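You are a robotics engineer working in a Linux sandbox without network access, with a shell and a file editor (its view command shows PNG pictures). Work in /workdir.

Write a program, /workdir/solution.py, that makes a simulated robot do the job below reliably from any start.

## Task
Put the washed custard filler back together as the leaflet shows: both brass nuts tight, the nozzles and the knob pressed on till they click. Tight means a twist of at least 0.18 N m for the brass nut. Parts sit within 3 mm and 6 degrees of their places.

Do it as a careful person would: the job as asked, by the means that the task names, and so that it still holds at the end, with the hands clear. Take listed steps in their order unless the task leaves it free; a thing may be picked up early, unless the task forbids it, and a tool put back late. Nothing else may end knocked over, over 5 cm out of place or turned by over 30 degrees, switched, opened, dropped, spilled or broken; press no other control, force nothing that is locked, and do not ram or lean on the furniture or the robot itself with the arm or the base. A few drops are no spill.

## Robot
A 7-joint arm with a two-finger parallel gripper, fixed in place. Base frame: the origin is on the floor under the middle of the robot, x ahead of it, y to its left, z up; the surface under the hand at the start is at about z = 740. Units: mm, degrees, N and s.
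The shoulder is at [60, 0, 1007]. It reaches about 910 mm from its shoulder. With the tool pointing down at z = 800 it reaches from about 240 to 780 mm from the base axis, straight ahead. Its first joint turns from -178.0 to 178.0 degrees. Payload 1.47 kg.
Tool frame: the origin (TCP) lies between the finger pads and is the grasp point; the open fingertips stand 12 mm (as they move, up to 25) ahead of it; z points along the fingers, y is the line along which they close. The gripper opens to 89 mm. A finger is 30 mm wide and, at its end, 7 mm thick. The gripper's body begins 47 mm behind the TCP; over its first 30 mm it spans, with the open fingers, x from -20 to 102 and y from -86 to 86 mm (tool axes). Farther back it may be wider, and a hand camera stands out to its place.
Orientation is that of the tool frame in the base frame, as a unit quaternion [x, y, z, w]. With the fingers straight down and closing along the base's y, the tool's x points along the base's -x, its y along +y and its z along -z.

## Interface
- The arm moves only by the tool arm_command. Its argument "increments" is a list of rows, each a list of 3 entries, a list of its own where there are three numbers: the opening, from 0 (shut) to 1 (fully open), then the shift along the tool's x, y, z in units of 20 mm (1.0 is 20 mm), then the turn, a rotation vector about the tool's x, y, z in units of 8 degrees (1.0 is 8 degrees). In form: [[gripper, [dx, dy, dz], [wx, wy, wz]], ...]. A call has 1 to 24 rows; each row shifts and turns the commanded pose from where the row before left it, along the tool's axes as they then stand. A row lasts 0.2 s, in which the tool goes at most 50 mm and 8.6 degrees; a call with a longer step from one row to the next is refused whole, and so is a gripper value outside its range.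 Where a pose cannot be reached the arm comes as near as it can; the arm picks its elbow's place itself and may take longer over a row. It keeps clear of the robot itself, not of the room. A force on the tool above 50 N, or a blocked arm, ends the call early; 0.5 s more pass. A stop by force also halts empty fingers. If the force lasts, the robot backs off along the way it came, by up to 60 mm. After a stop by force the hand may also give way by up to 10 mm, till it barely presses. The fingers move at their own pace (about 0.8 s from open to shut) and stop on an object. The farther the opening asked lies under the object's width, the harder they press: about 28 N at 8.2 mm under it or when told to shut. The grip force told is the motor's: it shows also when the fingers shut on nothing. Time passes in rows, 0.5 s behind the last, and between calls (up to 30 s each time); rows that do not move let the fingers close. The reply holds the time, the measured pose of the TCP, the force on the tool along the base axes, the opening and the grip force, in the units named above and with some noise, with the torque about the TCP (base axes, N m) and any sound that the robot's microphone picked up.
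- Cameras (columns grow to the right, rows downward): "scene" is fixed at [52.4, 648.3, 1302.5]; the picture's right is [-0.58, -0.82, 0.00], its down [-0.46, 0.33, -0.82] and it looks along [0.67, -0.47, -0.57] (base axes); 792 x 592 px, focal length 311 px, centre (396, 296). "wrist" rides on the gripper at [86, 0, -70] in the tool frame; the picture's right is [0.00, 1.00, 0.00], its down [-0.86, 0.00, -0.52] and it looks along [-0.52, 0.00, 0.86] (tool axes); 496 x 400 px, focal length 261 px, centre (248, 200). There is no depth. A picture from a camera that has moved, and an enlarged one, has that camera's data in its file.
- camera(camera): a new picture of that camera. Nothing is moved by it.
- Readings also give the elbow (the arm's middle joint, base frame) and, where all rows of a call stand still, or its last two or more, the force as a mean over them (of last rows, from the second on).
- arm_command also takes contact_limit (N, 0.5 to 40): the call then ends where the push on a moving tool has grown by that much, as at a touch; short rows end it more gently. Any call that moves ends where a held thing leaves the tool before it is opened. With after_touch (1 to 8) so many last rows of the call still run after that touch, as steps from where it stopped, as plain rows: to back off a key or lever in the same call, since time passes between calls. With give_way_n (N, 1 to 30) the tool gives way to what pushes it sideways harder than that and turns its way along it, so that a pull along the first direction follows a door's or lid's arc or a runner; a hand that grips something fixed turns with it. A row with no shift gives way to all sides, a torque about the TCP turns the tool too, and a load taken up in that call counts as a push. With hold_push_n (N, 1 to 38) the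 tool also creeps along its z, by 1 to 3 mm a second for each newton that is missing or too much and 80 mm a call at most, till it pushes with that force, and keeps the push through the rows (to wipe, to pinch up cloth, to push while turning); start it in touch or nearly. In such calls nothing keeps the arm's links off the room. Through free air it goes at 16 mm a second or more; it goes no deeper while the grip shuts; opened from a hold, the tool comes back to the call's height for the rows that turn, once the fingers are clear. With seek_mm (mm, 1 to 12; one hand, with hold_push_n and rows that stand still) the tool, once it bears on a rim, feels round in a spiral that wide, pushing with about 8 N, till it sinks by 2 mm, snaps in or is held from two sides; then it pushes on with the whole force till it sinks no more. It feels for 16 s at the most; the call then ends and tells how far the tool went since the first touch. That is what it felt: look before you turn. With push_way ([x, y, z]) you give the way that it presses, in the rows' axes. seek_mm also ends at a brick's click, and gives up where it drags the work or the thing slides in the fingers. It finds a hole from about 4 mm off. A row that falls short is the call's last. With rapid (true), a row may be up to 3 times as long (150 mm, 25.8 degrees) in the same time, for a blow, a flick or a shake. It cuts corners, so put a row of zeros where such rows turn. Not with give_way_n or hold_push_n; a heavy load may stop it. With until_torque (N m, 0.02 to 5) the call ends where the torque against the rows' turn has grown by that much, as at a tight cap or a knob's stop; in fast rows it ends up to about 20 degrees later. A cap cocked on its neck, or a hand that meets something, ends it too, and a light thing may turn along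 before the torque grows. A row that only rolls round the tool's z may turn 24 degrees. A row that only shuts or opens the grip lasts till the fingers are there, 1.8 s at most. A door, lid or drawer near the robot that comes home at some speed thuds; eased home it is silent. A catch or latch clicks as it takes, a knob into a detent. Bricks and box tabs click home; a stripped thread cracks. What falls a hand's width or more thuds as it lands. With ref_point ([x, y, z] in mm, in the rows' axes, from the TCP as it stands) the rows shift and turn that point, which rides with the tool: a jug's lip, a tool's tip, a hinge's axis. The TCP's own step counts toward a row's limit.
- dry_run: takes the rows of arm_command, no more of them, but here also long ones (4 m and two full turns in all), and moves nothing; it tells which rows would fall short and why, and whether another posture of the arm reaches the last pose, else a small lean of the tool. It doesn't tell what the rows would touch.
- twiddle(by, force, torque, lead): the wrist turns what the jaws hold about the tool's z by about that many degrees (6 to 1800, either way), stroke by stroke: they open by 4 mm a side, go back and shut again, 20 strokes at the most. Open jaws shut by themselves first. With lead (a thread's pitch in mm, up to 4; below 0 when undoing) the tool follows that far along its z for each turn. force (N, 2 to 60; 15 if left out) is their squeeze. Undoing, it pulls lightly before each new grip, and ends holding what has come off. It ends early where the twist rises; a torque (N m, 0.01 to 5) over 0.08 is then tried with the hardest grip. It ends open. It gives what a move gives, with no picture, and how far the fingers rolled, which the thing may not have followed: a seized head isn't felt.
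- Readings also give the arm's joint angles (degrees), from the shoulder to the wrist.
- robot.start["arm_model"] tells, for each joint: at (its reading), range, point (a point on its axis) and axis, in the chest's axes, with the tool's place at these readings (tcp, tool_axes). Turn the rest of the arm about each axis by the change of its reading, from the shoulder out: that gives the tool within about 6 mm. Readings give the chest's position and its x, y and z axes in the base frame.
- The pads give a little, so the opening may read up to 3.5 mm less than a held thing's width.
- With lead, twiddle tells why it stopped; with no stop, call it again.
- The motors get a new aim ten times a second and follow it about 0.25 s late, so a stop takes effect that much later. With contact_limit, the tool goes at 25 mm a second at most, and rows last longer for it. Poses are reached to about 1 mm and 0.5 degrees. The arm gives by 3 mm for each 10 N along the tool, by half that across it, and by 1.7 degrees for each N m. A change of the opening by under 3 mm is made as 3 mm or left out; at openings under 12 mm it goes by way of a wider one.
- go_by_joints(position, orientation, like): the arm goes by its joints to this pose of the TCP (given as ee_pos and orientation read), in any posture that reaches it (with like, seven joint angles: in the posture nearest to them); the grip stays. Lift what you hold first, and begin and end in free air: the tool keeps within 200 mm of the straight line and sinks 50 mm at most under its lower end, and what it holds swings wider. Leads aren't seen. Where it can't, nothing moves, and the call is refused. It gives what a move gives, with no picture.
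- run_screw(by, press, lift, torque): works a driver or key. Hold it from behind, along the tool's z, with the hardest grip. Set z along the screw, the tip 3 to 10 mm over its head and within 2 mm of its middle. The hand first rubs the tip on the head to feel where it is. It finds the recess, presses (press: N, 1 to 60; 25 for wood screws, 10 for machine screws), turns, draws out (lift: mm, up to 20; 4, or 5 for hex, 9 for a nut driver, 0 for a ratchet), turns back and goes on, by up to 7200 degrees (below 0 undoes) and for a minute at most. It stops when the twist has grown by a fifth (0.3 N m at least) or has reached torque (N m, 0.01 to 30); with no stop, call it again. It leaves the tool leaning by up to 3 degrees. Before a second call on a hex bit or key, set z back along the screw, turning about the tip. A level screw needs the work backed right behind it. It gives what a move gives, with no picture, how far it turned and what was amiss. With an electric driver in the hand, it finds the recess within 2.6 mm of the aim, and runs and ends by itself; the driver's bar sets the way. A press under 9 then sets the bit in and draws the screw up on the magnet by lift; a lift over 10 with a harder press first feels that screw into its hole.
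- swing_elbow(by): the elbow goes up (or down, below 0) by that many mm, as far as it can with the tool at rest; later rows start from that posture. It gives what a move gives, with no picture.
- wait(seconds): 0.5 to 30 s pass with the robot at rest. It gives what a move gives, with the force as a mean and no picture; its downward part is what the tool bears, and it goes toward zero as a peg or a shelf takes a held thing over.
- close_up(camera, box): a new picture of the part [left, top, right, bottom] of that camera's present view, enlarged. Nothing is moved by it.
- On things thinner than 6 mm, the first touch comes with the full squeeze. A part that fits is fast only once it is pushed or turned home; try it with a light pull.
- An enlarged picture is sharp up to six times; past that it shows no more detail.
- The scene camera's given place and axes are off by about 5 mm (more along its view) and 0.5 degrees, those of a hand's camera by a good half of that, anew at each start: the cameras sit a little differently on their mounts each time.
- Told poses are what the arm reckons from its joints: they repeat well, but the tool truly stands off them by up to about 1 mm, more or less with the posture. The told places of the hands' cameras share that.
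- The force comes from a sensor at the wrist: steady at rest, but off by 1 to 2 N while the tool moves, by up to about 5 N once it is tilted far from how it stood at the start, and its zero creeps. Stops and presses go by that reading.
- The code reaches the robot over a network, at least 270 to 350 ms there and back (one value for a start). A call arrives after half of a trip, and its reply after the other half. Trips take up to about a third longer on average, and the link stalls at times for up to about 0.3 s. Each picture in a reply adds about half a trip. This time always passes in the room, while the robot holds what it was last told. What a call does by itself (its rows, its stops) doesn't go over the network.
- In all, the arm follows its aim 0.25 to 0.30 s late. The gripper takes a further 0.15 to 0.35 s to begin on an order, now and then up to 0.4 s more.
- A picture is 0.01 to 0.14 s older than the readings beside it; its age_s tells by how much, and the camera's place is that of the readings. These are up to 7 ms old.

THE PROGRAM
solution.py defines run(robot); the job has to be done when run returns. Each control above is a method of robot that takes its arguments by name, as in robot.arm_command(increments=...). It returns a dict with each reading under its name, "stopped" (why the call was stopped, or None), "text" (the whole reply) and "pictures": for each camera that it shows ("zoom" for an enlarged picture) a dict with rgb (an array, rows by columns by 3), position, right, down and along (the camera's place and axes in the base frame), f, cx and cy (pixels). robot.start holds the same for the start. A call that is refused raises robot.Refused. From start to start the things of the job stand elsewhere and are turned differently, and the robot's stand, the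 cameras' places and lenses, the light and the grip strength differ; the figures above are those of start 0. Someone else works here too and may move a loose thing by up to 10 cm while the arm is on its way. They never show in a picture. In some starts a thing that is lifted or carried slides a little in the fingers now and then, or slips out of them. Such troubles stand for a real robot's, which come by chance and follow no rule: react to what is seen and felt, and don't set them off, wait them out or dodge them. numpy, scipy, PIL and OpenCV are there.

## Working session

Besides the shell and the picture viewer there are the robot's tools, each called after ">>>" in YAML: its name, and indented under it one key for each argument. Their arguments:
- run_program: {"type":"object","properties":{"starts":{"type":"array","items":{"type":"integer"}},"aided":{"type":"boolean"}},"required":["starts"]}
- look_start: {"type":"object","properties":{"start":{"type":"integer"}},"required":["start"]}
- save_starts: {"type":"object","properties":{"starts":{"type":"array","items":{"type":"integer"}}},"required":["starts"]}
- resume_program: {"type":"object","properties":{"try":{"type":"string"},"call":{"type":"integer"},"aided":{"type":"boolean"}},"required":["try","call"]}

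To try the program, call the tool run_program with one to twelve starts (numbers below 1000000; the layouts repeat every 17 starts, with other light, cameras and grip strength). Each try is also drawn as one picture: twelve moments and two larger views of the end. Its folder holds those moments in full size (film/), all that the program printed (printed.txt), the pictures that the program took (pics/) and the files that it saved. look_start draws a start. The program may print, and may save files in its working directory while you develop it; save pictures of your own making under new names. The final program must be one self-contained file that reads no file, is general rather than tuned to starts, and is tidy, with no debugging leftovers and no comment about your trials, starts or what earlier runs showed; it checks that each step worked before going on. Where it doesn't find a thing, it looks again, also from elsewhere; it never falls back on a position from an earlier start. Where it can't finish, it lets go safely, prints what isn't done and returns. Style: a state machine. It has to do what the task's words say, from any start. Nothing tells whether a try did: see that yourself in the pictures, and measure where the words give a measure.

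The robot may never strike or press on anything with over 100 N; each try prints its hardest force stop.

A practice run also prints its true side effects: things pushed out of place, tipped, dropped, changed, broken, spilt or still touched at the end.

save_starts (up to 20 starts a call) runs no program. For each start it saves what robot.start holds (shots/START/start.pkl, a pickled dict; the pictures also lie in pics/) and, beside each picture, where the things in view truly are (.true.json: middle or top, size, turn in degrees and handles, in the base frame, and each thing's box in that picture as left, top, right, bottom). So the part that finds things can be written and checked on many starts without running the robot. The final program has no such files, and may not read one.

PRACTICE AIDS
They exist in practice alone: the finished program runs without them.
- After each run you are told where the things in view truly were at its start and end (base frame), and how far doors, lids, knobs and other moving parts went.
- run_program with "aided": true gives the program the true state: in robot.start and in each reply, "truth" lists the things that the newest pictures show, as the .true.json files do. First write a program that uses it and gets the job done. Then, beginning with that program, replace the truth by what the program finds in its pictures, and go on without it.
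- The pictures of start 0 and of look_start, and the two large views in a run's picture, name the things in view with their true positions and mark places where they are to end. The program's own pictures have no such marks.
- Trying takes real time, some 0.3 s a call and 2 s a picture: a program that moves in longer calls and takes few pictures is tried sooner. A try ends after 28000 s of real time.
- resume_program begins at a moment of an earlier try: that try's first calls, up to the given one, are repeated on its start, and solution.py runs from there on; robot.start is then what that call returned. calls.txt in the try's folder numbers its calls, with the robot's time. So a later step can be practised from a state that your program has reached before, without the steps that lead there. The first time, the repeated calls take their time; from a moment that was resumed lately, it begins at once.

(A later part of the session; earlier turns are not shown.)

>>> run_program:
  starts: [64,30,68,74,73,72,75,79,83,76]

```text
start 64: the program ran to its end; ended at 1233 s after 614 calls; force stops 0; side effects: none; picture: runs/027_start64/film.png
truly, at the start (base frame, mm): custard filler base middle [371.0, 415.0, 809.0], turned -42.0 degrees; wear plate middle [34.0, 592.0, 756.0], turned -37.0 degrees; pump gasket middle [89.0, 664.0, 755.0], turned -37.0 degrees; pump cover middle [106.0, 733.0, 765.0], turned -37.0 degrees; pump housing middle [236.0, 563.0, 752.0], turned -38.0 degrees; lobe rotor middle [213.0, 347.0, 751.0], turned -88.0 degrees; lobe rotor middle [201.0, 440.0, 751.0], turned -52.0 degrees; hopper middle [622.0, 408.0, 800.0], turned 174.0 degrees; follower plate middle [682.0, 216.0, 769.0], turned -68.0 degrees; hopper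 lid middle [599.0, 25.0, 757.0], turned -144.0 degrees; drip tray middle [533.0, 158.0, 750.0], turned 10.0 degrees; brass nut middle [306.0, 259.0, 747.0], turned -160.0 degrees; filling nozzle middle [377.0, 193.0, 747.0], turned -57.0 degrees; brass nut middle [35.0, 461.0, 747.0], turned -169.0 degrees; filling nozzle middle [470.0, 244.0, 747.0], turned -45.0 degrees; dose knob middle [445.0, 296.0, 749.0], turned 29.0 degrees
truly, at the end (base frame, mm): custard filler base middle [371.0, 415.0, 809.0], turned -42.0 degrees; wear plate middle [374.0, 419.0, 823.0], turned -42.0 degrees; pump gasket middle [374.0, 418.0, 852.0], turned -42.0 degrees; pump cover middle [374.0, 418.0, 866.0], turned -42.0 degrees; pump housing middle [370.0, 413.0, 838.0], turned -42.0 degrees; hopper middle [374.0, 418.0, 922.0], turned -137.0 degrees; hopper lid middle [374.0, 419.0, 992.0], turned -94.0 degrees; drip tray middle [327.0, 365.0, 761.0], turned 138.0 degrees; brass nut middle [417.0, 379.0, 876.0], turned -134.0 degrees; filling nozzle middle [353.0, 349.0, 838.0], turned -41.0 degrees; brass nut middle [331.0, 457.0, 876.0], turned 167.0 degrees; filling nozzle middle [309.0, 390.0, 838.0], turned -42.0 degrees; dose knob middle [461.0, 432.0, 830.0], turned 106.0 degrees; hopper stand middle [549.0, 315.0, 749.0], turned 135.0 degrees; leaflet middle [382.0, 734.0, 873.0], turned -45.0 degrees
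lobe rotor, carry: injected drop
pump gasket, pick: the fingers missed it
pump gasket, carry: injected drop
pump cover, carry: injected drop
filling nozzle, carry: injected drop
filling nozzle, carry: injected drop
filling nozzle, search: it is not to be seen
filling nozzle, set_down: the arm fell short
filling nozzle, set_down: it found no way there; nothing moved
filling nozzle, set_down: it found no way there; nothing moved
filling nozzle, set_down: it found no way there; nothing moved
filling nozzle, carry: it found no way there; nothing moved
filling nozzle, carry: it found no way there; nothing moved
filling nozzle, press_on: it did not click
filling nozzle, press_on: it did not click
The custard filler is assembled.
left 0 t 1233.1 real 3869 cpu 405

start 30: the program ran to its end; ended at 1068 s after 512 calls; force stops 0; side effects: none; picture: runs/027_start30/film.png
truly, at the start (base frame, mm): custard filler base middle [371.0, 415.0, 809.0], turned -42.0 degrees; wear plate middle [34.0, 592.0, 756.0], turned -37.0 degrees; pump gasket middle [89.0, 664.0, 755.0], turned -37.0 degrees; pump cover middle [106.0, 733.0, 765.0], turned -37.0 degrees; pump housing middle [236.0, 563.0, 752.0], turned -38.0 degrees; lobe rotor middle [213.0, 347.0, 751.0], turned -88.0 degrees; lobe rotor middle [201.0, 440.0, 751.0], turned -52.0 degrees; hopper middle [622.0, 408.0, 800.0], turned 174.0 degrees; follower plate middle [682.0, 216.0, 769.0], turned -68.0 degrees; hopper lid middle [599.0, 25.0, 757.0], turned -144.0 degrees; drip tray middle [533.0, 158.0, 750.0], turned 10.0 degrees; brass nut middle [306.0, 259.0, 747.0], turned -160.0 degrees; filling nozzle middle [377.0, 193.0, 747.0], turned -57.0 degrees; brass nut middle [35.0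, 461.0, 747.0], turned -169.0 degrees; filling nozzle middle [470.0, 244.0, 747.0], turned -45.0 degrees; dose knob middle [445.0, 296.0, 749.0], turned 29.0 degrees
truly, at the end (base frame, mm): custard filler base middle [371.0, 415.0, 809.0], turned -42.0 degrees; wear plate middle [373.0, 418.0, 823.0], turned -42.0 degrees; pump gasket middle [375.0, 419.0, 852.0], turned 138.0 degrees; pump cover middle [375.0, 418.0, 866.0], turned -43.0 degrees; pump housing middle [370.0, 414.0, 838.0], turned -42.0 degrees; hopper middle [374.0, 418.0, 922.0], turned -144.0 degrees; hopper lid middle [374.0, 418.0, 992.0], turned -96.0 degrees; drip tray middle [327.0, 365.0, 761.0], turned 138.0 degrees; brass nut middle [331.0, 457.0, 876.0], turned -104.0 degrees; filling nozzle middle [353.0, 350.0, 838.0], turned 137.0 degrees; brass nut middle [417.0, 379.0, 876.0], turned 168.0 degrees; filling nozzle middle [309.0, 391.0, 838.0], turned -42.0 degrees; dose knob middle [461.0, 432.0, 830.0], turned 106.0 degrees; hopper stand middle [551.0, 312.0, 749.0], turned 135.0 degrees; leaflet middle [382.0, 734.0, 873.0], turned -45.0 degrees
pump housing, carry: injected drop
pump gasket, pick: the fingers missed it
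pump gasket, carry: injected drop
pump cover, approach: it is not where it was
brass nut, carry: injected drop
brass nut, carry: injected drop
filling nozzle, carry: injected drop
follower plate, carry: injected drop
The custard filler is assembled.
left 0 t 1067.9 real 2889 cpu 188

start 68: the program ran to its end; ended at 1106 s after 554 calls; force stops 0; side effects: none; picture: runs/027_start68/film.png
truly, at the start (base frame, mm): custard filler base middle [501.0, 19.0, 809.0], turned -92.0 degrees; wear plate middle [388.0, 401.0, 756.0], turned -93.0 degrees; pump gasket middle [478.0, 396.0, 755.0], turned -93.0 degrees; pump cover middle [568.0, 391.0, 765.0], turned -93.0 degrees; pump housing middle [558.0, 224.0, 752.0], turned -85.0 degrees; lobe rotor middle [361.0, 251.0, 751.0], turned 105.0 degrees; lobe rotor middle [473.0, 197.0, 751.0], turned 168.0 degrees; hopper middle [712.0, -157.0, 800.0], turned 28.0 degrees; follower plate middle [598.0, -330.0, 769.0], turned -77.0 degrees; hopper lid middle [389.0, -374.0, 757.0], turned -37.0 degrees; drip tray middle [428.0, -232.0, 750.0], turned -3.0 degrees; brass nut middle [348.0, 184.0, 747.0], turned 75.0 degrees; filling nozzle middle [356.0, -109.0, 747.0], turned -83.0 degrees; brass nut middle [352.0, 40.0, 747.0], turned 51.0 degrees; filling nozzle middle [363.0, -152.0, 747.0], turned -94.0 degrees; dose knob middle [478.0, -109.0, 749.0], turned 13.0 degrees
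truly, at the end (base frame, mm): custard filler base middle [501.0, 19.0, 809.0], turned -92.0 degrees; wear plate middle [504.0, 19.0, 823.0], turned -92.0 degrees; pump gasket middle [504.0, 19.0, 852.0], turned 89.0 degrees; pump cover middle [505.0, 19.0, 866.0], turned -92.0 degrees; pump housing middle [499.0, 19.0, 838.0], turned -92.0 degrees; hopper middle [504.0, 19.0, 922.0], turned 41.0 degrees; hopper lid middle [505.0, 18.0, 992.0], turned 8.0 degrees; drip tray middle [434.0, 20.0, 761.0], turned -91.0 degrees; brass nut middle [507.0, 77.0, 876.0], turned 58.0 degrees; filling nozzle middle [439.0, -10.0, 839.0], turned 88.0 degrees; brass nut middle [503.0, -39.0, 876.0], turned 149.0 degrees; filling nozzle middle [440.0, 50.0, 838.0], turned -91.0 degrees; dose knob middle [571.0, -38.0, 830.0], turned 88.0 degrees; hopper stand middle [561.0, -165.0, 749.0], turned 90.0 degrees
drip tray, carry: injected drop
pump housing, carry: injected drop
pump housing, search: it is not to be seen
pump gasket, carry: injected drop
brass nut, carry: injected drop
filling nozzle, carry: injected drop
filling nozzle, approach: it is not where it was
The custard filler is assembled.
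left 0 t 1106.3 real 3362 cpu 404

start 74: the program ran to its end; ended at 1075 s after 541 calls; force stops 0; side effects: none; picture: runs/027_start74/film.png
truly, at the start (base frame, mm): custard filler base middle [473.0, 276.0, 809.0], turned 134.0 degrees; wear plate middle [138.0, 484.0, 756.0], turned -46.0 degrees; pump gasket middle [203.0, 546.0, 755.0], turned -46.0 degrees; pump cover middle [197.0, 678.0, 759.0], turned -48.0 degrees; pump housing middle [362.0, 458.0, 752.0], turned -65.0 degrees; lobe rotor middle [246.0, 372.0, 751.0], turned 70.0 degrees; lobe rotor middle [309.0, 326.0, 751.0], turned 76.0 degrees; hopper middle [777.0, 307.0, 800.0], turned 52.0 degrees; follower plate middle [650.0, 395.0, 769.0], turned -135.0 degrees; hopper lid middle [703.0, -60.0, 757.0], turned 120.0 degrees; drip tray middle [582.0, 21.0, 750.0], turned 31.0 degrees; brass nut middle [320.0, 225.0, 747.0], turned 11.0 degrees; filling nozzle middle [502.0, 132.0, 747.0], turned -26.0 degrees; brass nut middle [187.0, 348.0, 747.0], turned -141.0 degrees; filling nozzle middle [576.0, 112.0, 747.0], turned -49.0 degrees; dose knob middle [362.0, 164.0, 749.0], turned -138.0 degrees
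truly, at the end (base frame, mm): custard filler base middle [473.0, 276.0, 809.0], turned 134.0 degrees; wear plate middle [470.0, 273.0, 823.0], turned 135.0 degrees; pump gasket middle [469.0, 273.0, 852.0], turned 134.0 degrees; pump cover middle [469.0, 272.0, 866.0], turned -46.0 degrees; pump housing middle [474.0, 277.0, 838.0], turned 134.0 degrees; hopper middle [469.0, 273.0, 922.0], turned 85.0 degrees; hopper lid middle [469.0, 272.0, 992.0], turned 149.0 degrees; drip tray middle [520.0, 322.0, 761.0], turned -45.0 degrees; brass nut middle [510.0, 231.0, 876.0], turned -15.0 degrees; filling nozzle middle [495.0, 339.0, 838.0], turned 134.0 degrees; brass nut middle [429.0, 314.0, 876.0], turned 75.0 degrees; filling nozzle middle [537.0, 297.0, 837.0], turned 135.0 degrees; dose knob middle [429.0, 101.0, 749.0], turned -146.0 degrees; hopper stand middle [655.0, 209.0, 749.0], turned 135.0 degrees
dose knob, pick: it is not where it was
dose knob, search: it found no way there; nothing moved
dose knob, search: it found no way there; nothing moved
dose knob, search: it found no way there; nothing moved
dose knob, search: it found no way there; nothing moved
dose knob, search: it found no way there; nothing moved
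dose knob, search: it found no way there; nothing moved
dose knob, search: it found no way there; nothing moved
dose knob, search: it found no way there; nothing moved
dose knob, search: it found no way there; nothing moved
dose knob, search: it found no way there; nothing moved
Not done: dose knob, drip tray, wear plate, lobe rotor, lobe rotor, pump housing, pump gasket, pump cover, brass nut, brass nut, filling nozzle, filling nozzle, hopper, follower plate, hopper lid
drip tray, insert: it does not go onto its seat
wear plate, carry: injected drop
wear plate, carry: stopped in row 11: the held thing left the tool; the commanded pose is now the measured one
brass nut, carry: injected drop
brass nut, carry: injected drop
The custard filler is assembled.
left 0 t 1074.7 real 2800 cpu 187

start 73: the program ran to its end; ended at 1206 s after 544 calls; force stops 0; side effects: none; picture: runs/027_start73/film.png
truly, at the start (base frame, mm): custard filler base middle [405.0, 365.0, 809.0], turned -53.0 degrees; wear plate middle [80.0, 565.0, 756.0], turned -37.0 degrees; pump gasket middle [134.0, 637.0, 755.0], turned -37.0 degrees; pump cover middle [152.0, 727.0, 765.0], turned 136.0 degrees; pump housing middle [302.0, 568.0, 752.0], turned -42.0 degrees; lobe rotor middle [183.0, 492.0, 751.0], turned 151.0 degrees; lobe rotor middle [241.0, 422.0, 751.0], turned -175.0 degrees; hopper middle [611.0, 336.0, 805.0], turned -45.0 degrees; follower plate middle [791.0, 206.0, 769.0], turned 39.0 degrees; hopper lid middle [593.0, -22.0, 757.0], turned 10.0 degrees; drip tray middle [615.0, 174.0, 750.0], turned 25.0 degrees; brass nut middle [192.0, 366.0, 747.0], turned -110.0 degrees; filling nozzle middle [453.0, 213.0, 747.0], turned -44.0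 degrees; brass nut middle [57.0, 479.0, 747.0], turned -78.0 degrees; filling nozzle middle [484.0, 135.0, 747.0], turned -60.0 degrees; dose knob middle [520.0, 466.0, 749.0], turned -123.0 degrees
truly, at the end (base frame, mm): custard filler base middle [405.0, 365.0, 809.0], turned -53.0 degrees; wear plate middle [409.0, 367.0, 823.0], turned -53.0 degrees; pump gasket middle [408.0, 368.0, 852.0], turned -53.0 degrees; pump cover middle [408.0, 368.0, 866.0], turned 127.0 degrees; pump housing middle [403.0, 364.0, 838.0], turned -53.0 degrees; hopper middle [409.0, 368.0, 922.0], turned -177.0 degrees; hopper lid middle [409.0, 368.0, 992.0], turned 63.0 degrees; drip tray middle [351.0, 324.0, 761.0], turned 127.0 degrees; filling nozzle middle [338.0, 353.0, 838.0], turned -54.0 degrees; brass nut middle [373.0, 414.0, 876.0], turned -112.0 degrees; dose knob middle [495.0, 364.0, 830.0], turned -126.0 degrees
dose knob, carry: injected drop
wear plate, lift: it slipped out of the fingers
wear plate, carry: injected drop
pump cover, carry: injected drop
pump cover, pick: the fingers missed it
filling nozzle, carry: injected drop
hopper, carry: injected drop
The custard filler is assembled.
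left 0 t 1206.3 real 3245 cpu 275

start 72: the program ran to its end; ended at 980 s after 464 calls; force stops 0; side effects: none; picture: runs/027_start72/film.png
truly, at the start (base frame, mm): custard filler base middle [465.0, 337.0, 809.0], turned -45.0 degrees; wear plate middle [67.0, 517.0, 756.0], turned -49.0 degrees; pump gasket middle [135.0, 576.0, 755.0], turned -49.0 degrees; pump cover middle [230.0, 660.0, 763.0], turned -52.0 degrees; pump housing middle [363.0, 511.0, 752.0], turned -49.0 degrees; lobe rotor middle [304.0, 393.0, 751.0], turned -81.0 degrees; lobe rotor middle [322.0, 261.0, 751.0], turned -131.0 degrees; hopper middle [610.0, 231.0, 805.0], turned -41.0 degrees; follower plate middle [705.0, 42.0, 769.0], turned -128.0 degrees; hopper lid middle [648.0, -106.0, 757.0], turned 17.0 degrees; drip tray middle [552.0, 68.0, 750.0], turned 37.0 degrees; brass nut middle [160.0, 436.0, 747.0], turned -118.0 degrees; filling nozzle middle [461.0, 139.0, 747.0], turned -35.0 degrees; brass nut middle [213.0, 384.0, 747.0], turned 4.0 degrees; filling nozzle middle [488.0, 90.0, 747.0], turned -49.0 degrees; dose knob middle [404.0, 179.0, 749.0], turned 83.0 degrees
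truly, at the end (base frame, mm): custard filler base middle [465.0, 337.0, 809.0], turned -45.0 degrees; wear plate middle [468.0, 340.0, 823.0], turned 135.0 degrees; pump gasket middle [467.0, 340.0, 852.0], turned 135.0 degrees; pump cover middle [468.0, 339.0, 866.0], turned -45.0 degrees; pump housing middle [463.0, 335.0, 838.0], turned -45.0 degrees; hopper middle [468.0, 340.0, 922.0], turned -29.0 degrees; hopper lid middle [468.0, 340.0, 992.0], turned 76.0 degrees; drip tray middle [417.0, 288.0, 761.0], turned -45.0 degrees; brass nut middle [508.0, 298.0, 876.0], turned -166.0 degrees; brass nut middle [426.0, 381.0, 876.0], turned -15.0 degrees; filling nozzle middle [401.0, 315.0, 838.0], turned -45.0 degrees; dose knob middle [554.0, 349.0, 830.0], turned 98.0 degrees; hopper stand middle [611.0, 231.0, 749.0], turned 138.0 degrees
wear plate, carry: injected drop
lobe rotor, carry: injected drop
pump cover, carry: injected drop
brass nut, carry: injected drop
follower plate, carry: injected drop
The custard filler is assembled.
left 0 t 980.3 real 2932 cpu 167

start 75: the program ran to its end; ended at 1482 s after 567 calls; force stops 0; side effects: none; picture: runs/027_start75/film.png
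truly, at the start (base frame, mm): custard filler base middle [500.0, 322.0, 809.0], turned -46.0 degrees; wear plate middle [187.0, 502.0, 756.0], turned -41.0 degrees; pump gasket middle [247.0, 570.0, 755.0], turned -41.0 degrees; pump cover middle [306.0, 637.0, 765.0], turned -41.0 degrees; pump housing middle [405.0, 492.0, 752.0], turned -45.0 degrees; lobe rotor middle [279.0, 327.0, 751.0], turned 88.0 degrees; lobe rotor middle [376.0, 383.0, 751.0], turned 135.0 degrees; hopper middle [768.0, 322.0, 800.0], turned -152.0 degrees; follower plate middle [852.0, 192.0, 769.0], turned -179.0 degrees; hopper lid middle [719.0, -24.0, 757.0], turned 117.0 degrees; drip tray middle [661.0, 104.0, 750.0], turned 46.0 degrees; brass nut middle [440.0, 557.0, 747.0], turned 94.0 degrees; filling nozzle middle [521.0, 161.0, 747.0], turned -45.0 degrees; brass nut middle [224.0, 376.0, 747.0], turned -24.0 degrees; filling nozzle middle [612.0, 182.0, 747.0], turned -55.0 degrees; dose knob middle [415.0, 217.0, 749.0], turned 121.0 degrees
truly, at the end (base frame, mm): custard filler base middle [500.0, 322.0, 809.0], turned -46.0 degrees; wear plate middle [503.0, 325.0, 823.0], turned 135.0 degrees; pump gasket middle [504.0, 325.0, 852.0], turned 134.0 degrees; pump cover middle [554.0, 457.0, 752.0], turned -43.0 degrees; pump housing middle [498.0, 321.0, 838.0], turned -46.0 degrees; lobe rotor middle [492.0, 337.0, 837.0], turned 44.0 degrees; lobe rotor middle [515.0, 313.0, 837.0], turned -90.0 degrees; hopper middle [768.0, 322.0, 800.0], turned -152.0 degrees; follower plate middle [852.0, 192.0, 769.0], turned -179.0 degrees; hopper lid middle [719.0, -24.0, 757.0], turned 117.0 degrees; drip tray middle [452.0, 274.0, 761.0], turned -46.0 degrees;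 brass nut middle [440.0, 557.0, 747.0], turned 94.0 degrees; filling nozzle middle [521.0, 161.0, 747.0], turned -45.0 degrees; brass nut middle [224.0, 376.0, 747.0], turned -24.0 degrees; filling nozzle middle [612.0, 182.0, 747.0], turned -55.0 degrees; dose knob middle [590.0, 333.0, 831.0], turned 125.0 degrees
dose knob, carry: injected drop
dose knob, search: it is not to be seen
dose knob, choose: there is no way to grip it
dose knob, choose: there is no way to grip it
dose knob, choose: there is no way to grip it
dose knob, choose: there is no way to grip it
dose knob, choose: there is no way to grip it
dose knob, choose: there is no way to grip it
dose knob, choose: there is no way to grip it
dose knob, choose: there is no way to grip it
dose knob, choose: there is no way to grip it
Not done: dose knob, drip tray, wear plate, lobe rotor, lobe rotor, pump housing, pump gasket, pump cover, brass nut, brass nut, filling nozzle, filling nozzle, hopper, follower plate, hopper lid
wear plate, carry: injected drop
wear plate, approach: it is not where it was
wear plate, search: it is not to be seen
wear plate, approach: it is not where it was
wear plate, search: it is not to be seen
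pump cover, carry: injected drop
pump cover, pick: the fingers missed it
pump cover, choose: there is no way to grip it
pump cover, choose: there is no way to grip it
pump cover, choose: there is no way to grip it
pump cover, choose: there is no way to grip it
pump cover, choose: there is no way to grip it
pump cover, choose: there is no way to grip it
pump cover, choose: there is no way to grip it
pump cover, choose: there is no way to grip it
pump cover, choose: there is no way to grip it
Not done: pump cover, brass nut, brass nut, filling nozzle, filling nozzle, hopper, follower plate, hopper lid
left 8 t 1481.5 real 3376 cpu 719

start 79: the program did not end by itself; ended at 459 s after 233 calls; force stops 0; side effects: none; picture: runs/027_start79/film.png
truly, at the start (base frame, mm): custard filler base middle [379.0, 339.0, 809.0], turned -43.0 degrees; wear plate middle [32.0, 522.0, 756.0], turned -40.0 degrees; pump gasket middle [90.0, 591.0, 755.0], turned -40.0 degrees; pump cover middle [73.0, 696.0, 761.0], turned 149.0 degrees; pump housing middle [304.0, 540.0, 752.0], turned -46.0 degrees; lobe rotor middle [187.0, 497.0, 751.0], turned -129.0 degrees; lobe rotor middle [251.0, 201.0, 751.0], turned 63.0 degrees; hopper middle [589.0, 438.0, 800.0], turned -169.0 degrees; follower plate middle [698.0, 103.0, 769.0], turned -82.0 degrees; hopper lid middle [606.0, -7.0, 757.0], turned -46.0 degrees; drip tray middle [500.0, 95.0, 750.0], turned 32.0 degrees; brass nut middle [265.0, 418.0, 747.0], turned 66.0 degrees; filling nozzle middle [399.0, 159.0, 747.0], turned -67.0 degrees; brass nut middle [240.0, 465.0, 747.0], turned 88.0 degrees; filling nozzle middle [429.0, 118.0, 747.0], turned -45.0 degrees; dose knob middle [133.0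, 410.0, 749.0], turned -72.0 degrees
truly, at the end (base frame, mm): custard filler base middle [379.0, 339.0, 809.0], turned -43.0 degrees; wear plate middle [381.0, 342.0, 823.0], turned 137.0 degrees; pump gasket middle [90.0, 591.0, 755.0], turned -40.0 degrees; pump cover middle [73.0, 696.0, 761.0], turned 150.0 degrees; pump housing middle [304.0, 540.0, 752.0], turned -46.0 degrees; lobe rotor middle [342.0, 459.0, 751.0], turned -34.0 degrees; lobe rotor middle [370.0, 354.0, 837.0], turned 137.0 degrees; hopper middle [589.0, 438.0, 800.0], turned -169.0 degrees; drip tray middle [333.0, 289.0, 761.0], turned 137.0 degrees; brass nut middle [265.0, 418.0, 747.0], turned 66.0 degrees; filling nozzle middle [399.0, 157.0, 747.0], turned -59.0 degrees; brass nut middle [240.0, 465.0, 747.0], turned 88.0 degrees; leaflet middle [366.0, 693.0, 873.0], turned -45.0 degrees; drying board middle [90.0, 591.0, 746.0], turned -40.0 degrees
drip tray, carry: injected drop
lobe rotor, carry: injected drop
lobe rotor, choose: there is no way to grip it
lobe rotor, choose: there is no way to grip it
lobe rotor, choose: there is no way to grip it
lobe rotor, choose: there is no way to grip it
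lobe rotor, choose: there is no way to grip it

start 83: the program ran to its end; ended at 1361 s after 662 calls; force stops 0; side effects: none; picture: runs/027_start83/film.png
truly, at the start (base frame, mm): custard filler base middle [403.0, 303.0, 809.0], turned -43.0 degrees; wear plate middle [65.0, 490.0, 756.0], turned -46.0 degrees; pump gasket middle [130.0, 552.0, 755.0], turned -46.0 degrees; pump cover middle [195.0, 614.0, 765.0], turned -46.0 degrees; pump housing middle [296.0, 465.0, 752.0], turned -47.0 degrees; lobe rotor middle [260.0, 207.0, 751.0], turned -151.0 degrees; lobe rotor middle [213.0, 279.0, 751.0], turned 174.0 degrees; hopper middle [685.0, 310.0, 800.0], turned 133.0 degrees; follower plate middle [780.0, 90.0, 769.0], turned 108.0 degrees; hopper lid middle [616.0, -66.0, 757.0], turned -8.0 degrees; drip tray middle [528.0, 65.0, 750.0], turned 50.0 degrees; brass nut middle [157.0, 317.0, 747.0], turned 73.0 degrees; filling nozzle middle [450.0, 146.0, 747.0], turned -49.0 degrees; brass nut middle [193.0, 389.0, 747.0], turned 149.0 degrees; filling nozzle middle [446.0, 67.0, 747.0], turned -45.0 degrees; dose knob middle [254.0, 342.0, 749.0], turned -110.0 degrees
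truly, at the end (base frame, mm): custard filler base middle [403.0, 303.0, 809.0], turned -43.0 degrees; pump gasket middle [405.0, 306.0, 852.0], turned 137.0 degrees; pump cover middle [406.0, 306.0, 866.0], turned -43.0 degrees; pump housing middle [401.0, 302.0, 838.0], turned -43.0 degrees; hopper middle [406.0, 306.0, 922.0], turned -178.0 degrees; hopper lid middle [406.0, 307.0, 992.0], turned 32.0 degrees; drip tray middle [509.0, 118.0, 750.0], turned 83.0 degrees; filling nozzle middle [383.0, 238.0, 838.0], turned -43.0 degrees; brass nut middle [448.0, 266.0, 876.0], turned 137.0 degrees; filling nozzle middle [339.0, 280.0, 838.0], turned -43.0 degrees; dose knob middle [492.0, 318.0, 830.0], turned -120.0 degrees; leaflet middle [485.0, 577.0, 873.0], turned -45.0 degrees; hopper stand middle [589.0, 217.0, 749.0], turned 134.0 degrees
drip tray, carry: injected drop
drip tray, pick: the fingers met something
drip tray, pick: the fingers met something
drip tray, pick: the fingers met something
drip tray, pick: the fingers met something
drip tray, pick: the fingers met something
drip tray, pick: the fingers met something
drip tray, pick: the fingers met something
drip tray, pick: the fingers met something
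drip tray, pick: the fingers met something
drip tray, pick: the fingers met something
Not done: drip tray, wear plate, lobe rotor, lobe rotor, pump housing, pump gasket, pump cover, brass nut, brass nut, filling nozzle, filling nozzle, hopper, follower plate, hopper lid
wear plate, carry: injected drop
brass nut, carry: injected drop
follower plate, carry: injected drop
hopper lid, carry: injected drop
hopper lid, search: it is not to be seen
The custard filler is assembled.
left 0 t 1361.3 real 3444 cpu 404

start 76: the program ran to its end; ended at 1550 s after 735 calls; force stops 1, the hardest at 50 N; side effects: none; picture: runs/027_start76/film.png
truly, at the start (base frame, mm): custard filler base middle [409.0, 350.0, 809.0], turned 141.0 degrees; wear plate middle [49.0, 527.0, 756.0], turned -39.0 degrees; pump gasket middle [105.0, 597.0, 755.0], turned -39.0 degrees; pump cover middle [162.0, 667.0, 765.0], turned -39.0 degrees; pump housing middle [293.0, 528.0, 752.0], turned -59.0 degrees; lobe rotor middle [248.0, 391.0, 751.0], turned 110.0 degrees; lobe rotor middle [174.0, 477.0, 751.0], turned -17.0 degrees; hopper middle [745.0, 339.0, 791.0], turned 114.0 degrees; follower plate middle [770.0, 164.0, 769.0], turned 13.0 degrees; hopper lid middle [584.0, 22.0, 757.0], turned 133.0 degrees; drip tray middle [502.0, 101.0, 750.0], turned 55.0 degrees; brass nut middle [340.0, 203.0, 747.0], turned -45.0 degrees; filling nozzle middle [419.0, 170.0, 747.0], turned -32.0 degrees; brass nut middle [228.0, 309.0, 747.0], turned -63.0 degrees; filling nozzle middle [473.0, 159.0, 747.0], turned -45.0 degrees; dose knob middle [574.0, 440.0, 749.0], turned 66.0 degrees
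truly, at the end (base frame, mm): custard filler base middle [410.0, 350.0, 809.0], turned 142.0 degrees; wear plate middle [407.0, 347.0, 823.0], turned 142.0 degrees; pump gasket middle [407.0, 346.0, 852.0], turned -38.0 degrees; pump cover middle [406.0, 346.0, 866.0], turned -38.0 degrees; pump housing middle [410.0, 351.0, 838.0], turned 142.0 degrees; hopper middle [406.0, 346.0, 922.0], turned 18.0 degrees; follower plate middle [406.0, 346.0, 940.0], turned 53.0 degrees; hopper lid middle [584.0, 22.0, 757.0], turned 133.0 degrees; drip tray middle [450.0, 402.0, 761.0], turned -39.0 degrees; brass nut middle [362.0, 383.0, 876.0], turned -38.0 degrees; filling nozzle middle [423.0, 416.0, 837.0], turned 142.0 degrees; filling nozzle middle [470.0, 379.0, 838.0], turned 141.0 degrees; dose knob middle [322.0, 328.0, 831.0], turned 71.0 degrees; divider middle [711.0, -222.0, 779.0], turned 45.0 degrees; divider stand middle [729.0, -240.0, 753.0], turned 45.0 degrees; blue oven cloth middle [949.0, -55.0, 762.0], its own corners [[913.0, 61.0, 741.0], [946.0, -29.0, 741.0], [1012.0, -182.0, 749.0], [841.0, -115.0, 742.0]], 26% lying open
dose knob, carry: injected drop
dose knob, search: it is not to be seen
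dose knob, choose: there is no way to grip it
dose knob, search: it is not to be seen
dose knob, set_down: stopped in row 19: the force on the tool passed its limit at 50 N (the readings are from after the stop); the commanded pose is now the measured one
dose knob, approach: it is not where it was
dose knob, approach: it is not where it was
dose knob, search: it is not to be seen
dose knob, choose: there is no way to grip it
dose knob, search: it is not to be seen
dose knob, choose: there is no way to grip it
Not done: dose knob, drip tray, wear plate, lobe rotor, lobe rotor, pump housing, pump gasket, pump cover, brass nut, brass nut, filling nozzle, filling nozzle, hopper, follower plate, hopper lid
lobe rotor, carry: injected drop
pump gasket, carry: injected drop
pump cover, carry: injected drop
hopper, lift: it does not sit in the fingers as it should
hopper, carry: injected drop
follower plate, carry: injected drop
left 1 t 1549.3 real 4511 cpu 793
```

```bash
cd /workdir && tail -c 1500 runs/027_start79/printed.txt; echo; tail -8 runs/027_start79/log.txt | cut -c1-250; tail -5 runs/027_start79/calls.txt | cut -c1-200; grep "^==" runs/027_start79/log.txt | tail -22 | cut -c1-120; ls runs/027_start79
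```

```text
drip tray, carry: injected drop
lobe rotor, carry: injected drop
lobe rotor, choose: there is no way to grip it
lobe rotor, choose: there is no way to grip it
lobe rotor, choose: there is no way to grip it
lobe rotor, choose: there is no way to grip it
lobe rotor, choose: there is no way to grip it

== choose step 4 lobe rotor call 223 t436.3 real 1023 cpu 139 
!! lobe rotor, choose: there is no way to grip it
== recover step 4 lobe rotor call 223 t436.3 real 1026 cpu 141 
   #224 t449.5 arm_command[1]  p[255.5, 464.3, 960.1] F[0.0, -0.36, -0.05] T[0.08, 0.0, 0.02] w88.8 g0.2 J7 63,-8,4,137,2,25,-1,62,13,1304 :: 
   #225 t451.2 arm_command[4]  p[251.1, 453.5, 1036.9] F[0.0, -0.1, 0.1] T[0.02, 0.03, 0.01] w88.8 g0.0 J7 66,-15,2,131,1,39,-1,48,-23,1303 :: 
== search step 4 lobe rotor call 225 t451.2 real 1040 cpu 142 
   #227 t453.9 arm_command[7]  p[392.5, 377.8, 960.6] F[-0.3, -0.3, 0.0] T[0.06, -0.02, 0.02] w88.8 g0.0 J7 54,-8,-5,137,-2,25,1,70,6,1304 :: 
   #231 t457.4 arm_command[6]  p[247.4, 467.5, 959.6] F[0.4, -0.2, 0.1] T[0.03, 0.06, 0.04] w88.8 g0.0 J7 63,-8,5,137,1,25,-1,61,13,1304 :: 
229 454.7 s close_up
230 455.3 s dry_run
231 457.4 s arm_command
232 457.7 s camera
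233 458.2 s close_up
== lift step 3 lobe rotor call 171 t343.7 real 825 cpu 92 hold-vs-nominal [ 0.08  0.   -0.51] [0. 0. 0.] to-seat [-193.6
== carry step 3 lobe rotor call 173 t345.4 real 831 cpu 93 hold-vs-nominal [-0.18 -0.05 -0.47] [ 0.12 -0.62 -0.19] to-se
== align step 3 lobe rotor call 175 t351.6 real 844 cpu 93 hold-vs-nominal [-0.18 -0.05 -0.47] [ 0.12 -0.62 -0.19] to-se
== insert step 3 lobe rotor call 178 t354.3 real 854 cpu 94 hold-vs-nominal [0.6  0.04 5.76] [ 0.28 -1.82  0.32] to-seat
== release step 3 lobe rotor call 180 t358.2 real 864 cpu 94 hold-vs-nominal [0.6  0.04 5.76] [ 0.28 -1.82  0.32] to-sea
== verify step 3 lobe rotor call 182 t361.9 real 871 cpu 94 
== next_step step 3 lobe rotor call 183 t361.9 real 873 cpu 94 
== choose step 4 lobe rotor call 183 t361.9 real 873 cpu 94 
== recover step 4 lobe rotor call 183 t361.9 real 876 cpu 97 
== search step 4 lobe rotor call 185 t368.0 real 883 cpu 97 
== choose step 4 lobe rotor call 193 t374.4 real 906 cpu 105 
== recover step 4 lobe rotor call 193 t374.4 real 910 cpu 107 
== search step 4 lobe rotor call 195 t388.4 real 921 cpu 107 
== choose step 4 lobe rotor call 203 t394.0 real 942 cpu 116 
== recover step 4 lobe rotor call 203 t394.0 real 946 cpu 118 
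== search step 4 lobe rotor call 205 t408.8 real 960 cpu 118 
== choose step 4 lobe rotor call 213 t414.6 real 984 cpu 128 
== recover step 4 lobe rotor call 213 t414.6 real 987 cpu 130 
== search step 4 lobe rotor call 215 t430.3 real 999 cpu 130 
== choose step 4 lobe rotor call 223 t436.3 real 1023 cpu 139 
== recover step 4 lobe rotor call 223 t436.3 real 1026 cpu 141 
== search step 4 lobe rotor call 225 t451.2 real 1040 cpu 142 
calls.txt
film
film.png
fits.pkl
log.txt
pics
printed.txt
s
solution.py
v
```

```bash
cd /workdir && cat src/70_arm.py src/80_plan.py
```

```text
# ---------------------------------------------------------------- the arm

def wrist(tool):
    """Where the middle of the wrist is at a tool pose: behind the hand, and off its axis toward the shoulder."""
    axis = tool[:3, 2]
    flange = tool[:3, 3] - 247 * axis - SHOULDER
    return SHOULDER + flange - 76 * unit(flange - axis * (flange @ axis))


def stretch(tool):
    return length(wrist(tool) - SHOULDER)


def within_reach(tool):
    """The pose drawn in toward the robot as far as the arm's length asks."""
    inward = unit((SHOULDER - tool[:3, 3]) * (1, 1, 0))
    for _ in range(4):
        tool = shift(*inward * max(0, stretch(tool) - LONGEST_STRETCH)) @ tool
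    return tool


def rows_needed(a, b, stride=44.0):
    step = inverse(a) @ b
    return max(length(step[:3, 3]) / stride, length(rotvec(step)) / 7.4)


def subdivide(pose_at, stride=44.0):
    """Poses along a curve over 0..1, close enough together for the arm's rows."""
    count = max(1, int(np.ceil(rows_needed(pose_at(0), pose_at(1), stride))))
    while True:
        poses = [pose_at(i / count) for i in range(count + 1)]
        if all(rows_needed(a, b, stride) <= 1.001 for a, b in zip(poses, poses[1:])):
            return poses[1:]
        count += 1


def straight(a, b, stride=44.0):
    return subdivide(lambda share: blend(a, b, share), stride)


class Arm:
    """The robot. `pose` is the tool's measured pose and `aim` the commanded one, from which the rows count."""

    def __init__(self, robot):
        self.robot, self.correction, self.opening = robot, np.eye(4), FULL_OPENING
        self.clicks = 0
        self.read(robot.start)
        self.lens = View(robot.start["pictures"]["wrist"])
        self.mounts = [inverse(self.pose) @ self.lens.told]
        self.lens.pose = self.mounts[0]

    def read(self, reply):
        self.pose = self.aim = shift(*reply["ee_pos"])
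        self.pose[:3, :3] = Rotation.from_quat(reply["orientation"]).as_matrix()
        self.width, self.stopped, self.text = reply["gripper_width"], reply["stopped"], reply["text"]
        self.force = np.array(reply.get("mean force", reply["contact_force"]), float)
        self.clicks += any(sound in self.text.partition("heard:")[2].split("\n")[0] for sound in ("snap", "click"))
        self.joints = np.array(reply["joint angles"], float)
        return not self.stopped and "out of reach" not in self.text

    def rows(self, poses):
        steps = [inverse(a) @ b for a, b in zip([self.aim, *poses], poses)]
        return [[self.opening / FULL_OPENING, *np.round([step[:3, 3] / 20, rotvec(step) / 8], 5).tolist()]
                for step in steps]

    def can_follow(self, poses):
        return "fall short" not in self.robot.dry_run(increments=self.rows(poses[::-len(poses) // 24][::-1]))["text"]

    def unwind(self, pose):
        """Go to a pose close by and bring the elbow back in line with the tool, in steps that keep the tool steady."""
        bearing, *_, roll = to_polar(pose)
        place, orientation = pose[:3, 3].tolist(), Rotation.from_matrix(pose[:3, :3]).as_quat().tolist()
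        for joints in np.linspace(self.joints, [bearing, 0, 0, 100, 0, 70, -roll], 4)[1:]:
            self.read(self.robot.go_by_joints(position=place, orientation=orientation, like=joints.tolist()))

    def follow(self, poses, **options):
        """Go through the poses, one to a row. False if something stopped the arm."""
        for first in range(0, len(poses), 24):
            ends = poses[first:first + 24]
            if not self.read(self.robot.arm_command(increments=self.rows(ends), **options)):
                return False
            if "hold_push_n" not in options and rows_needed(ends[-1], self.pose, 10) < 0.3:
                self.aim = blend(ends[-1], self.pose, 0.2)
        return True

    def line(self, goal, stride=25.0, **options):
        return self.follow(straight(self.aim, goal, stride), **options)

    def stand(self, rows=2, **options):
        return self.follow([self.aim] * rows, **options)

    def open(self, opening):
        self.opening = float(np.clip(opening, 0, FULL_OPENING))
        return self.stand(3)

    def look(self, points=None, margin=15.0):
        """A picture from the hand, enlarged to show the points with a margin (mm) round them."""
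        picture = None
        if points is not None:
            local = carry(inverse(self.pose), points)
            pixels = self.lens.project(local).clip(0, self.lens.size)
            border = margin * self.lens.focal / max(self.lens.depth(local).mean(), 50)
            share = max(np.max((np.ptp(pixels, axis=0) + 2 * border) / self.lens.size), 1 / 5)
            if share < 0.9:
                half = share * self.lens.size / 2
                middle = np.clip((pixels.min(axis=0) + pixels.max(axis=0)) / 2, half + 1, self.lens.size - half - 1)
                box = np.append(middle - half, middle + half).tolist()
                picture = self.robot.close_up(camera="wrist", box=box)["pictures"]["zoom"]
        picture = picture or self.robot.camera(camera="wrist")["pictures"]["wrist"]
        view = View(picture, self.correction)
        self.mounts.append(inverse(self.pose) @ view.told)
        self.lens.pose = blend(self.lens.pose, self.mounts[-1], 1 / (len(self.mounts) - 1))
        self.pose = view.told @ inverse(self.lens.pose)
        view.screens = fingers(self.pose, self.width)
        return view


# ---------------------------------------------------------------- planning

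NO_PLAN = np.inf, None, None


def lowest(tool, opening, load=None):
    """The height of the lowest point of the hand and what it holds. The hand's body is given 6 mm more room."""
    bodies = fingers(tool, opening) + knuckles(tool, opening) + ([(load[0], tool @ load[1])] if load else [])
    return min(bottom(PALM, tool) - 6, *[carry(pose, shape.skin)[:, 2].min() for shape, pose in bodies])


def clearance(tool, opening, obstacles, enough=30.0, load=None):
    """The room (mm) round the hand and what it holds."""
    depth = lowest(tool, opening, load) - TABLE
    room = enough if depth > 0 else min(depth, enough)
    for body in ((PALM, tool), (WRIST, shift(*wrist(tool)))):
        room = gap(body, obstacles, room + 6) - 6
    for body in fingers(tool, opening) + knuckles(tool, opening) + ([(load[0], tool @ load[1])] if load else []):
        room = gap(body, obstacles, room)
    return room


def awkwardness(tool):
    """What a tool pose costs the arm: by its stretch, its roll and its lean."""
    _, radius, _, lean_x, lean_y, roll = to_polar(tool)
    if stretch(tool) > LONGEST_STRETCH or radius < 200 or np.hypot(lean_x, lean_y) > 65:
        return np.inf
    return (max(0, stretch(tool) - 605) / 10 + (roll / 130) ** 2 + max(0, abs(roll) - 150) / 20
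            + abs(lean_x) / 60 + max(0, lean_y) / 40)


def tightness(tools, opening, obstacles, least=0.8):
    """What the nearness of other things costs on a way in."""
    room = 10.0
    for tool in tools:
        room = clearance(tool, opening, obstacles, room)
        if room < least:
            return np.inf
    return 6 / max(room, 0.5) - 0.6


def raised(tool, height):
    return within_reach(shift(z=height) @ tool)


def in_the_clear(tool, opening, obstacles, load=None):
    """The pose raised until there is ample room round the hand."""
    while tool[2, 3] < TABLE + 400 and clearance(tool, opening, obstacles, 50, load) < 50:
        tool = raised(tool, 20)
    return tool


def way_in(tool, kind):
    """The poses by which the hand comes to a grip on a kind of part: over it, just before it, and at it."""
    before = tool @ shift(z=-kind.stand_off)
    return [raised(before, 55), before, tool]


def cheapest(plans):
    return min(plans, key=lambda plan: plan[0], default=NO_PLAN)


def plan_put(world, thing, grip, goals, limit=np.inf):
    """The cheapest of the goals at which a thing in this grip can be let go, as (cost, grip, goal)."""
    for cost, goal in sorted(((awkwardness(goal @ grip.tool), goal) for goal in goals), key=lambda put: put[0]):
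        if cost >= limit:
            break
        tool = goal @ grip.tool
        tools = [raised(tool, 2), raised(goal @ shift(z=30) @ grip.tool, 5), *way_in(tool, thing.kind)[:2]]
        squeeze = tightness(tools, grip.opening, world.obstacles(thing), grip.least_room)
        if squeeze < np.inf:
            return cost + squeeze / 4, grip, goal
    return NO_PLAN


def usable_grips(world, thing, holds, ignored=()):
    """The grips by which a thing can be taken from where it lies, as (cost, grip) with the cheapest first."""
    picks, obstacles = [], world.obstacles(thing, *ignored)
    for grip in holds:
        tool = thing.pose @ grip.tool
        cost = grip.cost + awkwardness(tool)
        if cost < np.inf:
            picks.append((cost + tightness(way_in(tool, thing.kind)[::-1], grip.opening, obstacles), grip))
    return sorted((pick for pick in picks if pick[0] < np.inf), key=lambda pick: pick[0])


def plan_transfer(world, thing, picks, goals):
    """The cheapest of the picks that serves to bring a thing to one of the goals, as (cost, grip, goal)."""
    best = NO_PLAN
    for cost, grip in picks:
        if cost < best[0]:
            more, _, goal = plan_put(world, thing, grip, goals, best[0] - cost)
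            best = cheapest([best, (cost + more, grip, goal)])
    return best


def plan_direct(world, thing, picks, goals):
    return plan_transfer(world, thing, [(cost, grip) for cost, grip in picks if grip.carries], goals)


def plan_detour(world, thing, picks, goals=(), blocked=()):
    """A transfer to a place on the table.

    From there the thing can go on to one of the `goals`, or the hand gets at one of the `blocked` things."""
    kind, lying, plans = thing.kind, thing.pose, []
    level = kind.levelled(lying)
    for place in world.vacancies(thing):
        for yaw in range(0, 360, 30):
            thing.pose = shift(*place) @ turn(z=yaw) @ level
            if gap(thing.body, world.obstacles(thing) + world.supports) > 12:
                cost, grip, rest = plan_transfer(world, thing, picks, [thing.pose])
                if goals and cost < cheapest(plans)[0]:
                    handy = [hold for hold in kind.grips if stretch(thing.pose @ hold.tool) < LONGEST_STRETCH - 25]
                    cost += plan_direct(world, thing, usable_grips(world, thing, handy), goals)[0]
                if blocked and cost < cheapest(plans)[0]:
                    cost += min(cheapest(usable_grips(world, other, other.kind.grips))[0] for other in blocked)
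                plans.append((cost + length(rotvec(thing.pose @ inverse(lying))) / 300, grip, rest))
        thing.pose = lying
        if cheapest(plans)[0] < np.inf:
            return cheapest(plans)
    return NO_PLAN


def plan_righting(world, thing, picks):
    """A transfer that turns a tumbled thing as near to upright as the hand can, and ends just above the table."""
    kind, shape, options = thing.kind, thing.kind.shape, []
    tools = [turn(*lean) @ turn(x=180) for lean in lattice(60, 10)]
    ups = np.array([tool[2, :3] for tool in tools])
    hand_depths = functools.cache(lambda opening: np.array([lowest(tool, opening) for tool in tools]))
    for cost, grip in picks:
        tilts = np.degrees(np.arccos(np.clip(ups @ grip.hold[:3, :3] @ kind.ups.T, -1, 1).max(axis=1)))
        falls = np.maximum((ups @ carry(grip.hold, shape.skin).T).min(axis=1) - hand_depths(grip.opening) + 4, 0)
        costs = cost + (tilts / 20) ** 2 + falls / 3
        best = costs.argmin()
        options.append((costs[best], grip, shift(z=falls[best]) @ grounded(shape, tools[best] @ grip.hold)))
    places, obstacles = world.vacancies(thing), world.obstacles(thing) + world.supports
    for cost, grip, pose in sorted(options, key=lambda option: option[0])[:12]:
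        for place in places:
            rests = [shift(*place) @ turn(z=yaw) @ pose for yaw in range(0, 360, 30)]
            rests = [rest for rest in rests if gap((shape, rest), obstacles) > 20]
            rest = plan_put(world, thing, grip.shut(grip.hold), rests)[2]
            if rest is not None:
                return cost, grip, rest
    return NO_PLAN


def plan_clearing(world, thing, untried):
    """A transfer that takes a neighbour out of the fingers' way, and that neighbour."""
    others = [other for other in world.things if other.kind in PARTS and not other.mounted and other is not thing]
    others.sort(key=lambda other: gap(other.body, [thing.body], 100))
    for count, other in enumerate(others[:3], 1):
        if usable_grips(world, thing, untried(thing.kind.grips), others[:count]):
            picks = usable_grips(world, other, untried(other.kind.grips))
            return *plan_detour(world, other, picks, blocked=[thing]), other
    return *NO_PLAN, thing


def plan_pick(world, thing, goals, failed):
    """Plans as (cost, grip, where to, what is taken): straight to a goal, by a detour, to make room, or to right it."""
    def untried(holds):
        return [grip for grip in holds if grip not in failed]

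    picks = usable_grips(world, thing, untried(thing.kind.grips))
    yield *plan_direct(world, thing, picks, goals), thing
    yield (*plan_detour(world, thing, picks, goals), thing) if picks else plan_clearing(world, thing, untried)
    for cost, grip in usable_grips(world, thing, untried(thing.kind.pinches)):
        if clearance(thing.pose @ grip.tool, grip.opening - 3, [thing.body]) > 0:
            picks.append((cost, grip))
    yield *plan_righting(world, thing, picks), thing


def plan_route(arm, goal, obstacles, load=None):
    """Poses that take the hand up, round the robot's axis and down to a goal. A load is carried as low as it can be."""
    start, end = to_polar(arm.aim), to_polar(goal)
    start[5] = wrap(start[5] + arm.joints[6]) - arm.joints[6]
    stages = [start, np.append(start[:3] + 0.3 * (end - start)[:3], end[3:]), end] if load else [start, end]
    opening = max(arm.width, arm.opening)
    ends = [(tool, clearance(tool, opening, obstacles, 28, load)) for tool in (arm.pose, goal)]
    floor = min(TABLE + 25, *[lowest(tool, opening, load) for tool, _ in ends]) - 3

    def lack(tool, wanted):
        wanted = min(wanted, *[room - 3 + 0.25 * length((tool - at)[:3, 3]) for at, room in ends])
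        return max(wanted - clearance(tool, opening, obstacles, wanted, load), floor - lowest(tool, opening, load))

    def leg(a, b):
        return subdivide(lambda share: within_reach(from_polar(a + share * (b - a)))) if np.abs(a - b).max() > 0.1 else []

    def sunk(tool):
        while tool[2, 3] > min(start[2], end[2]) + 6 and lack(shift(z=-10) @ tool, 15) < 1:
            tool = shift(z=-10) @ tool
        return tool[2, 3]

    routes = []
    for rise, radius in ((0, 900), (25, 900), (50, 900), (90, 900), (40, 480), (140, 900), (130, 480), (260, 420)):
        vias = [np.array([p[0], min(p[1], radius), max(start[2], end[2]) + rise, *p[3:]]) for p in stages]
        up, *across, down = [leg(a, b) for a, b in zip([start, *vias], [*vias, end])]
        across = sum(across, [])
        worst = max([0] + [lack(tool, 25) for tool in up + across + down])
        routes.append((worst + len(routes), up, across, down))
        if cheapest(routes)[0] < len(routes):
            break
    _, up, across, down = cheapest(routes)
    if not load or len(across) < 2:
        return up + across + down
    heights = np.array([start[2], *map(sunk, across[:-1]), end[2]])
    heights = np.minimum(np.maximum.accumulate(heights), np.maximum.accumulate(heights[::-1])[::-1])
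    return stairs([shift(z=height - tool[2, 3]) @ tool for height, tool in zip(heights, [arm.aim, *across[:-1], goal])])


def stairs(tools):
    """Poses that join the given ones, climbing before going on and going on before coming down."""
    poses = []
    for a, b in zip(tools, tools[1:]):
        climb = b[2, 3] - a[2, 3]
        corners = [shift(z=climb - 10) @ a] if climb > 15 else [shift(z=-climb - 10) @ b] if climb < -15 else []
        for near, far in zip([a, *corners], [*corners, b]):
            poses += straight(near, far, 47)
    return poses
```

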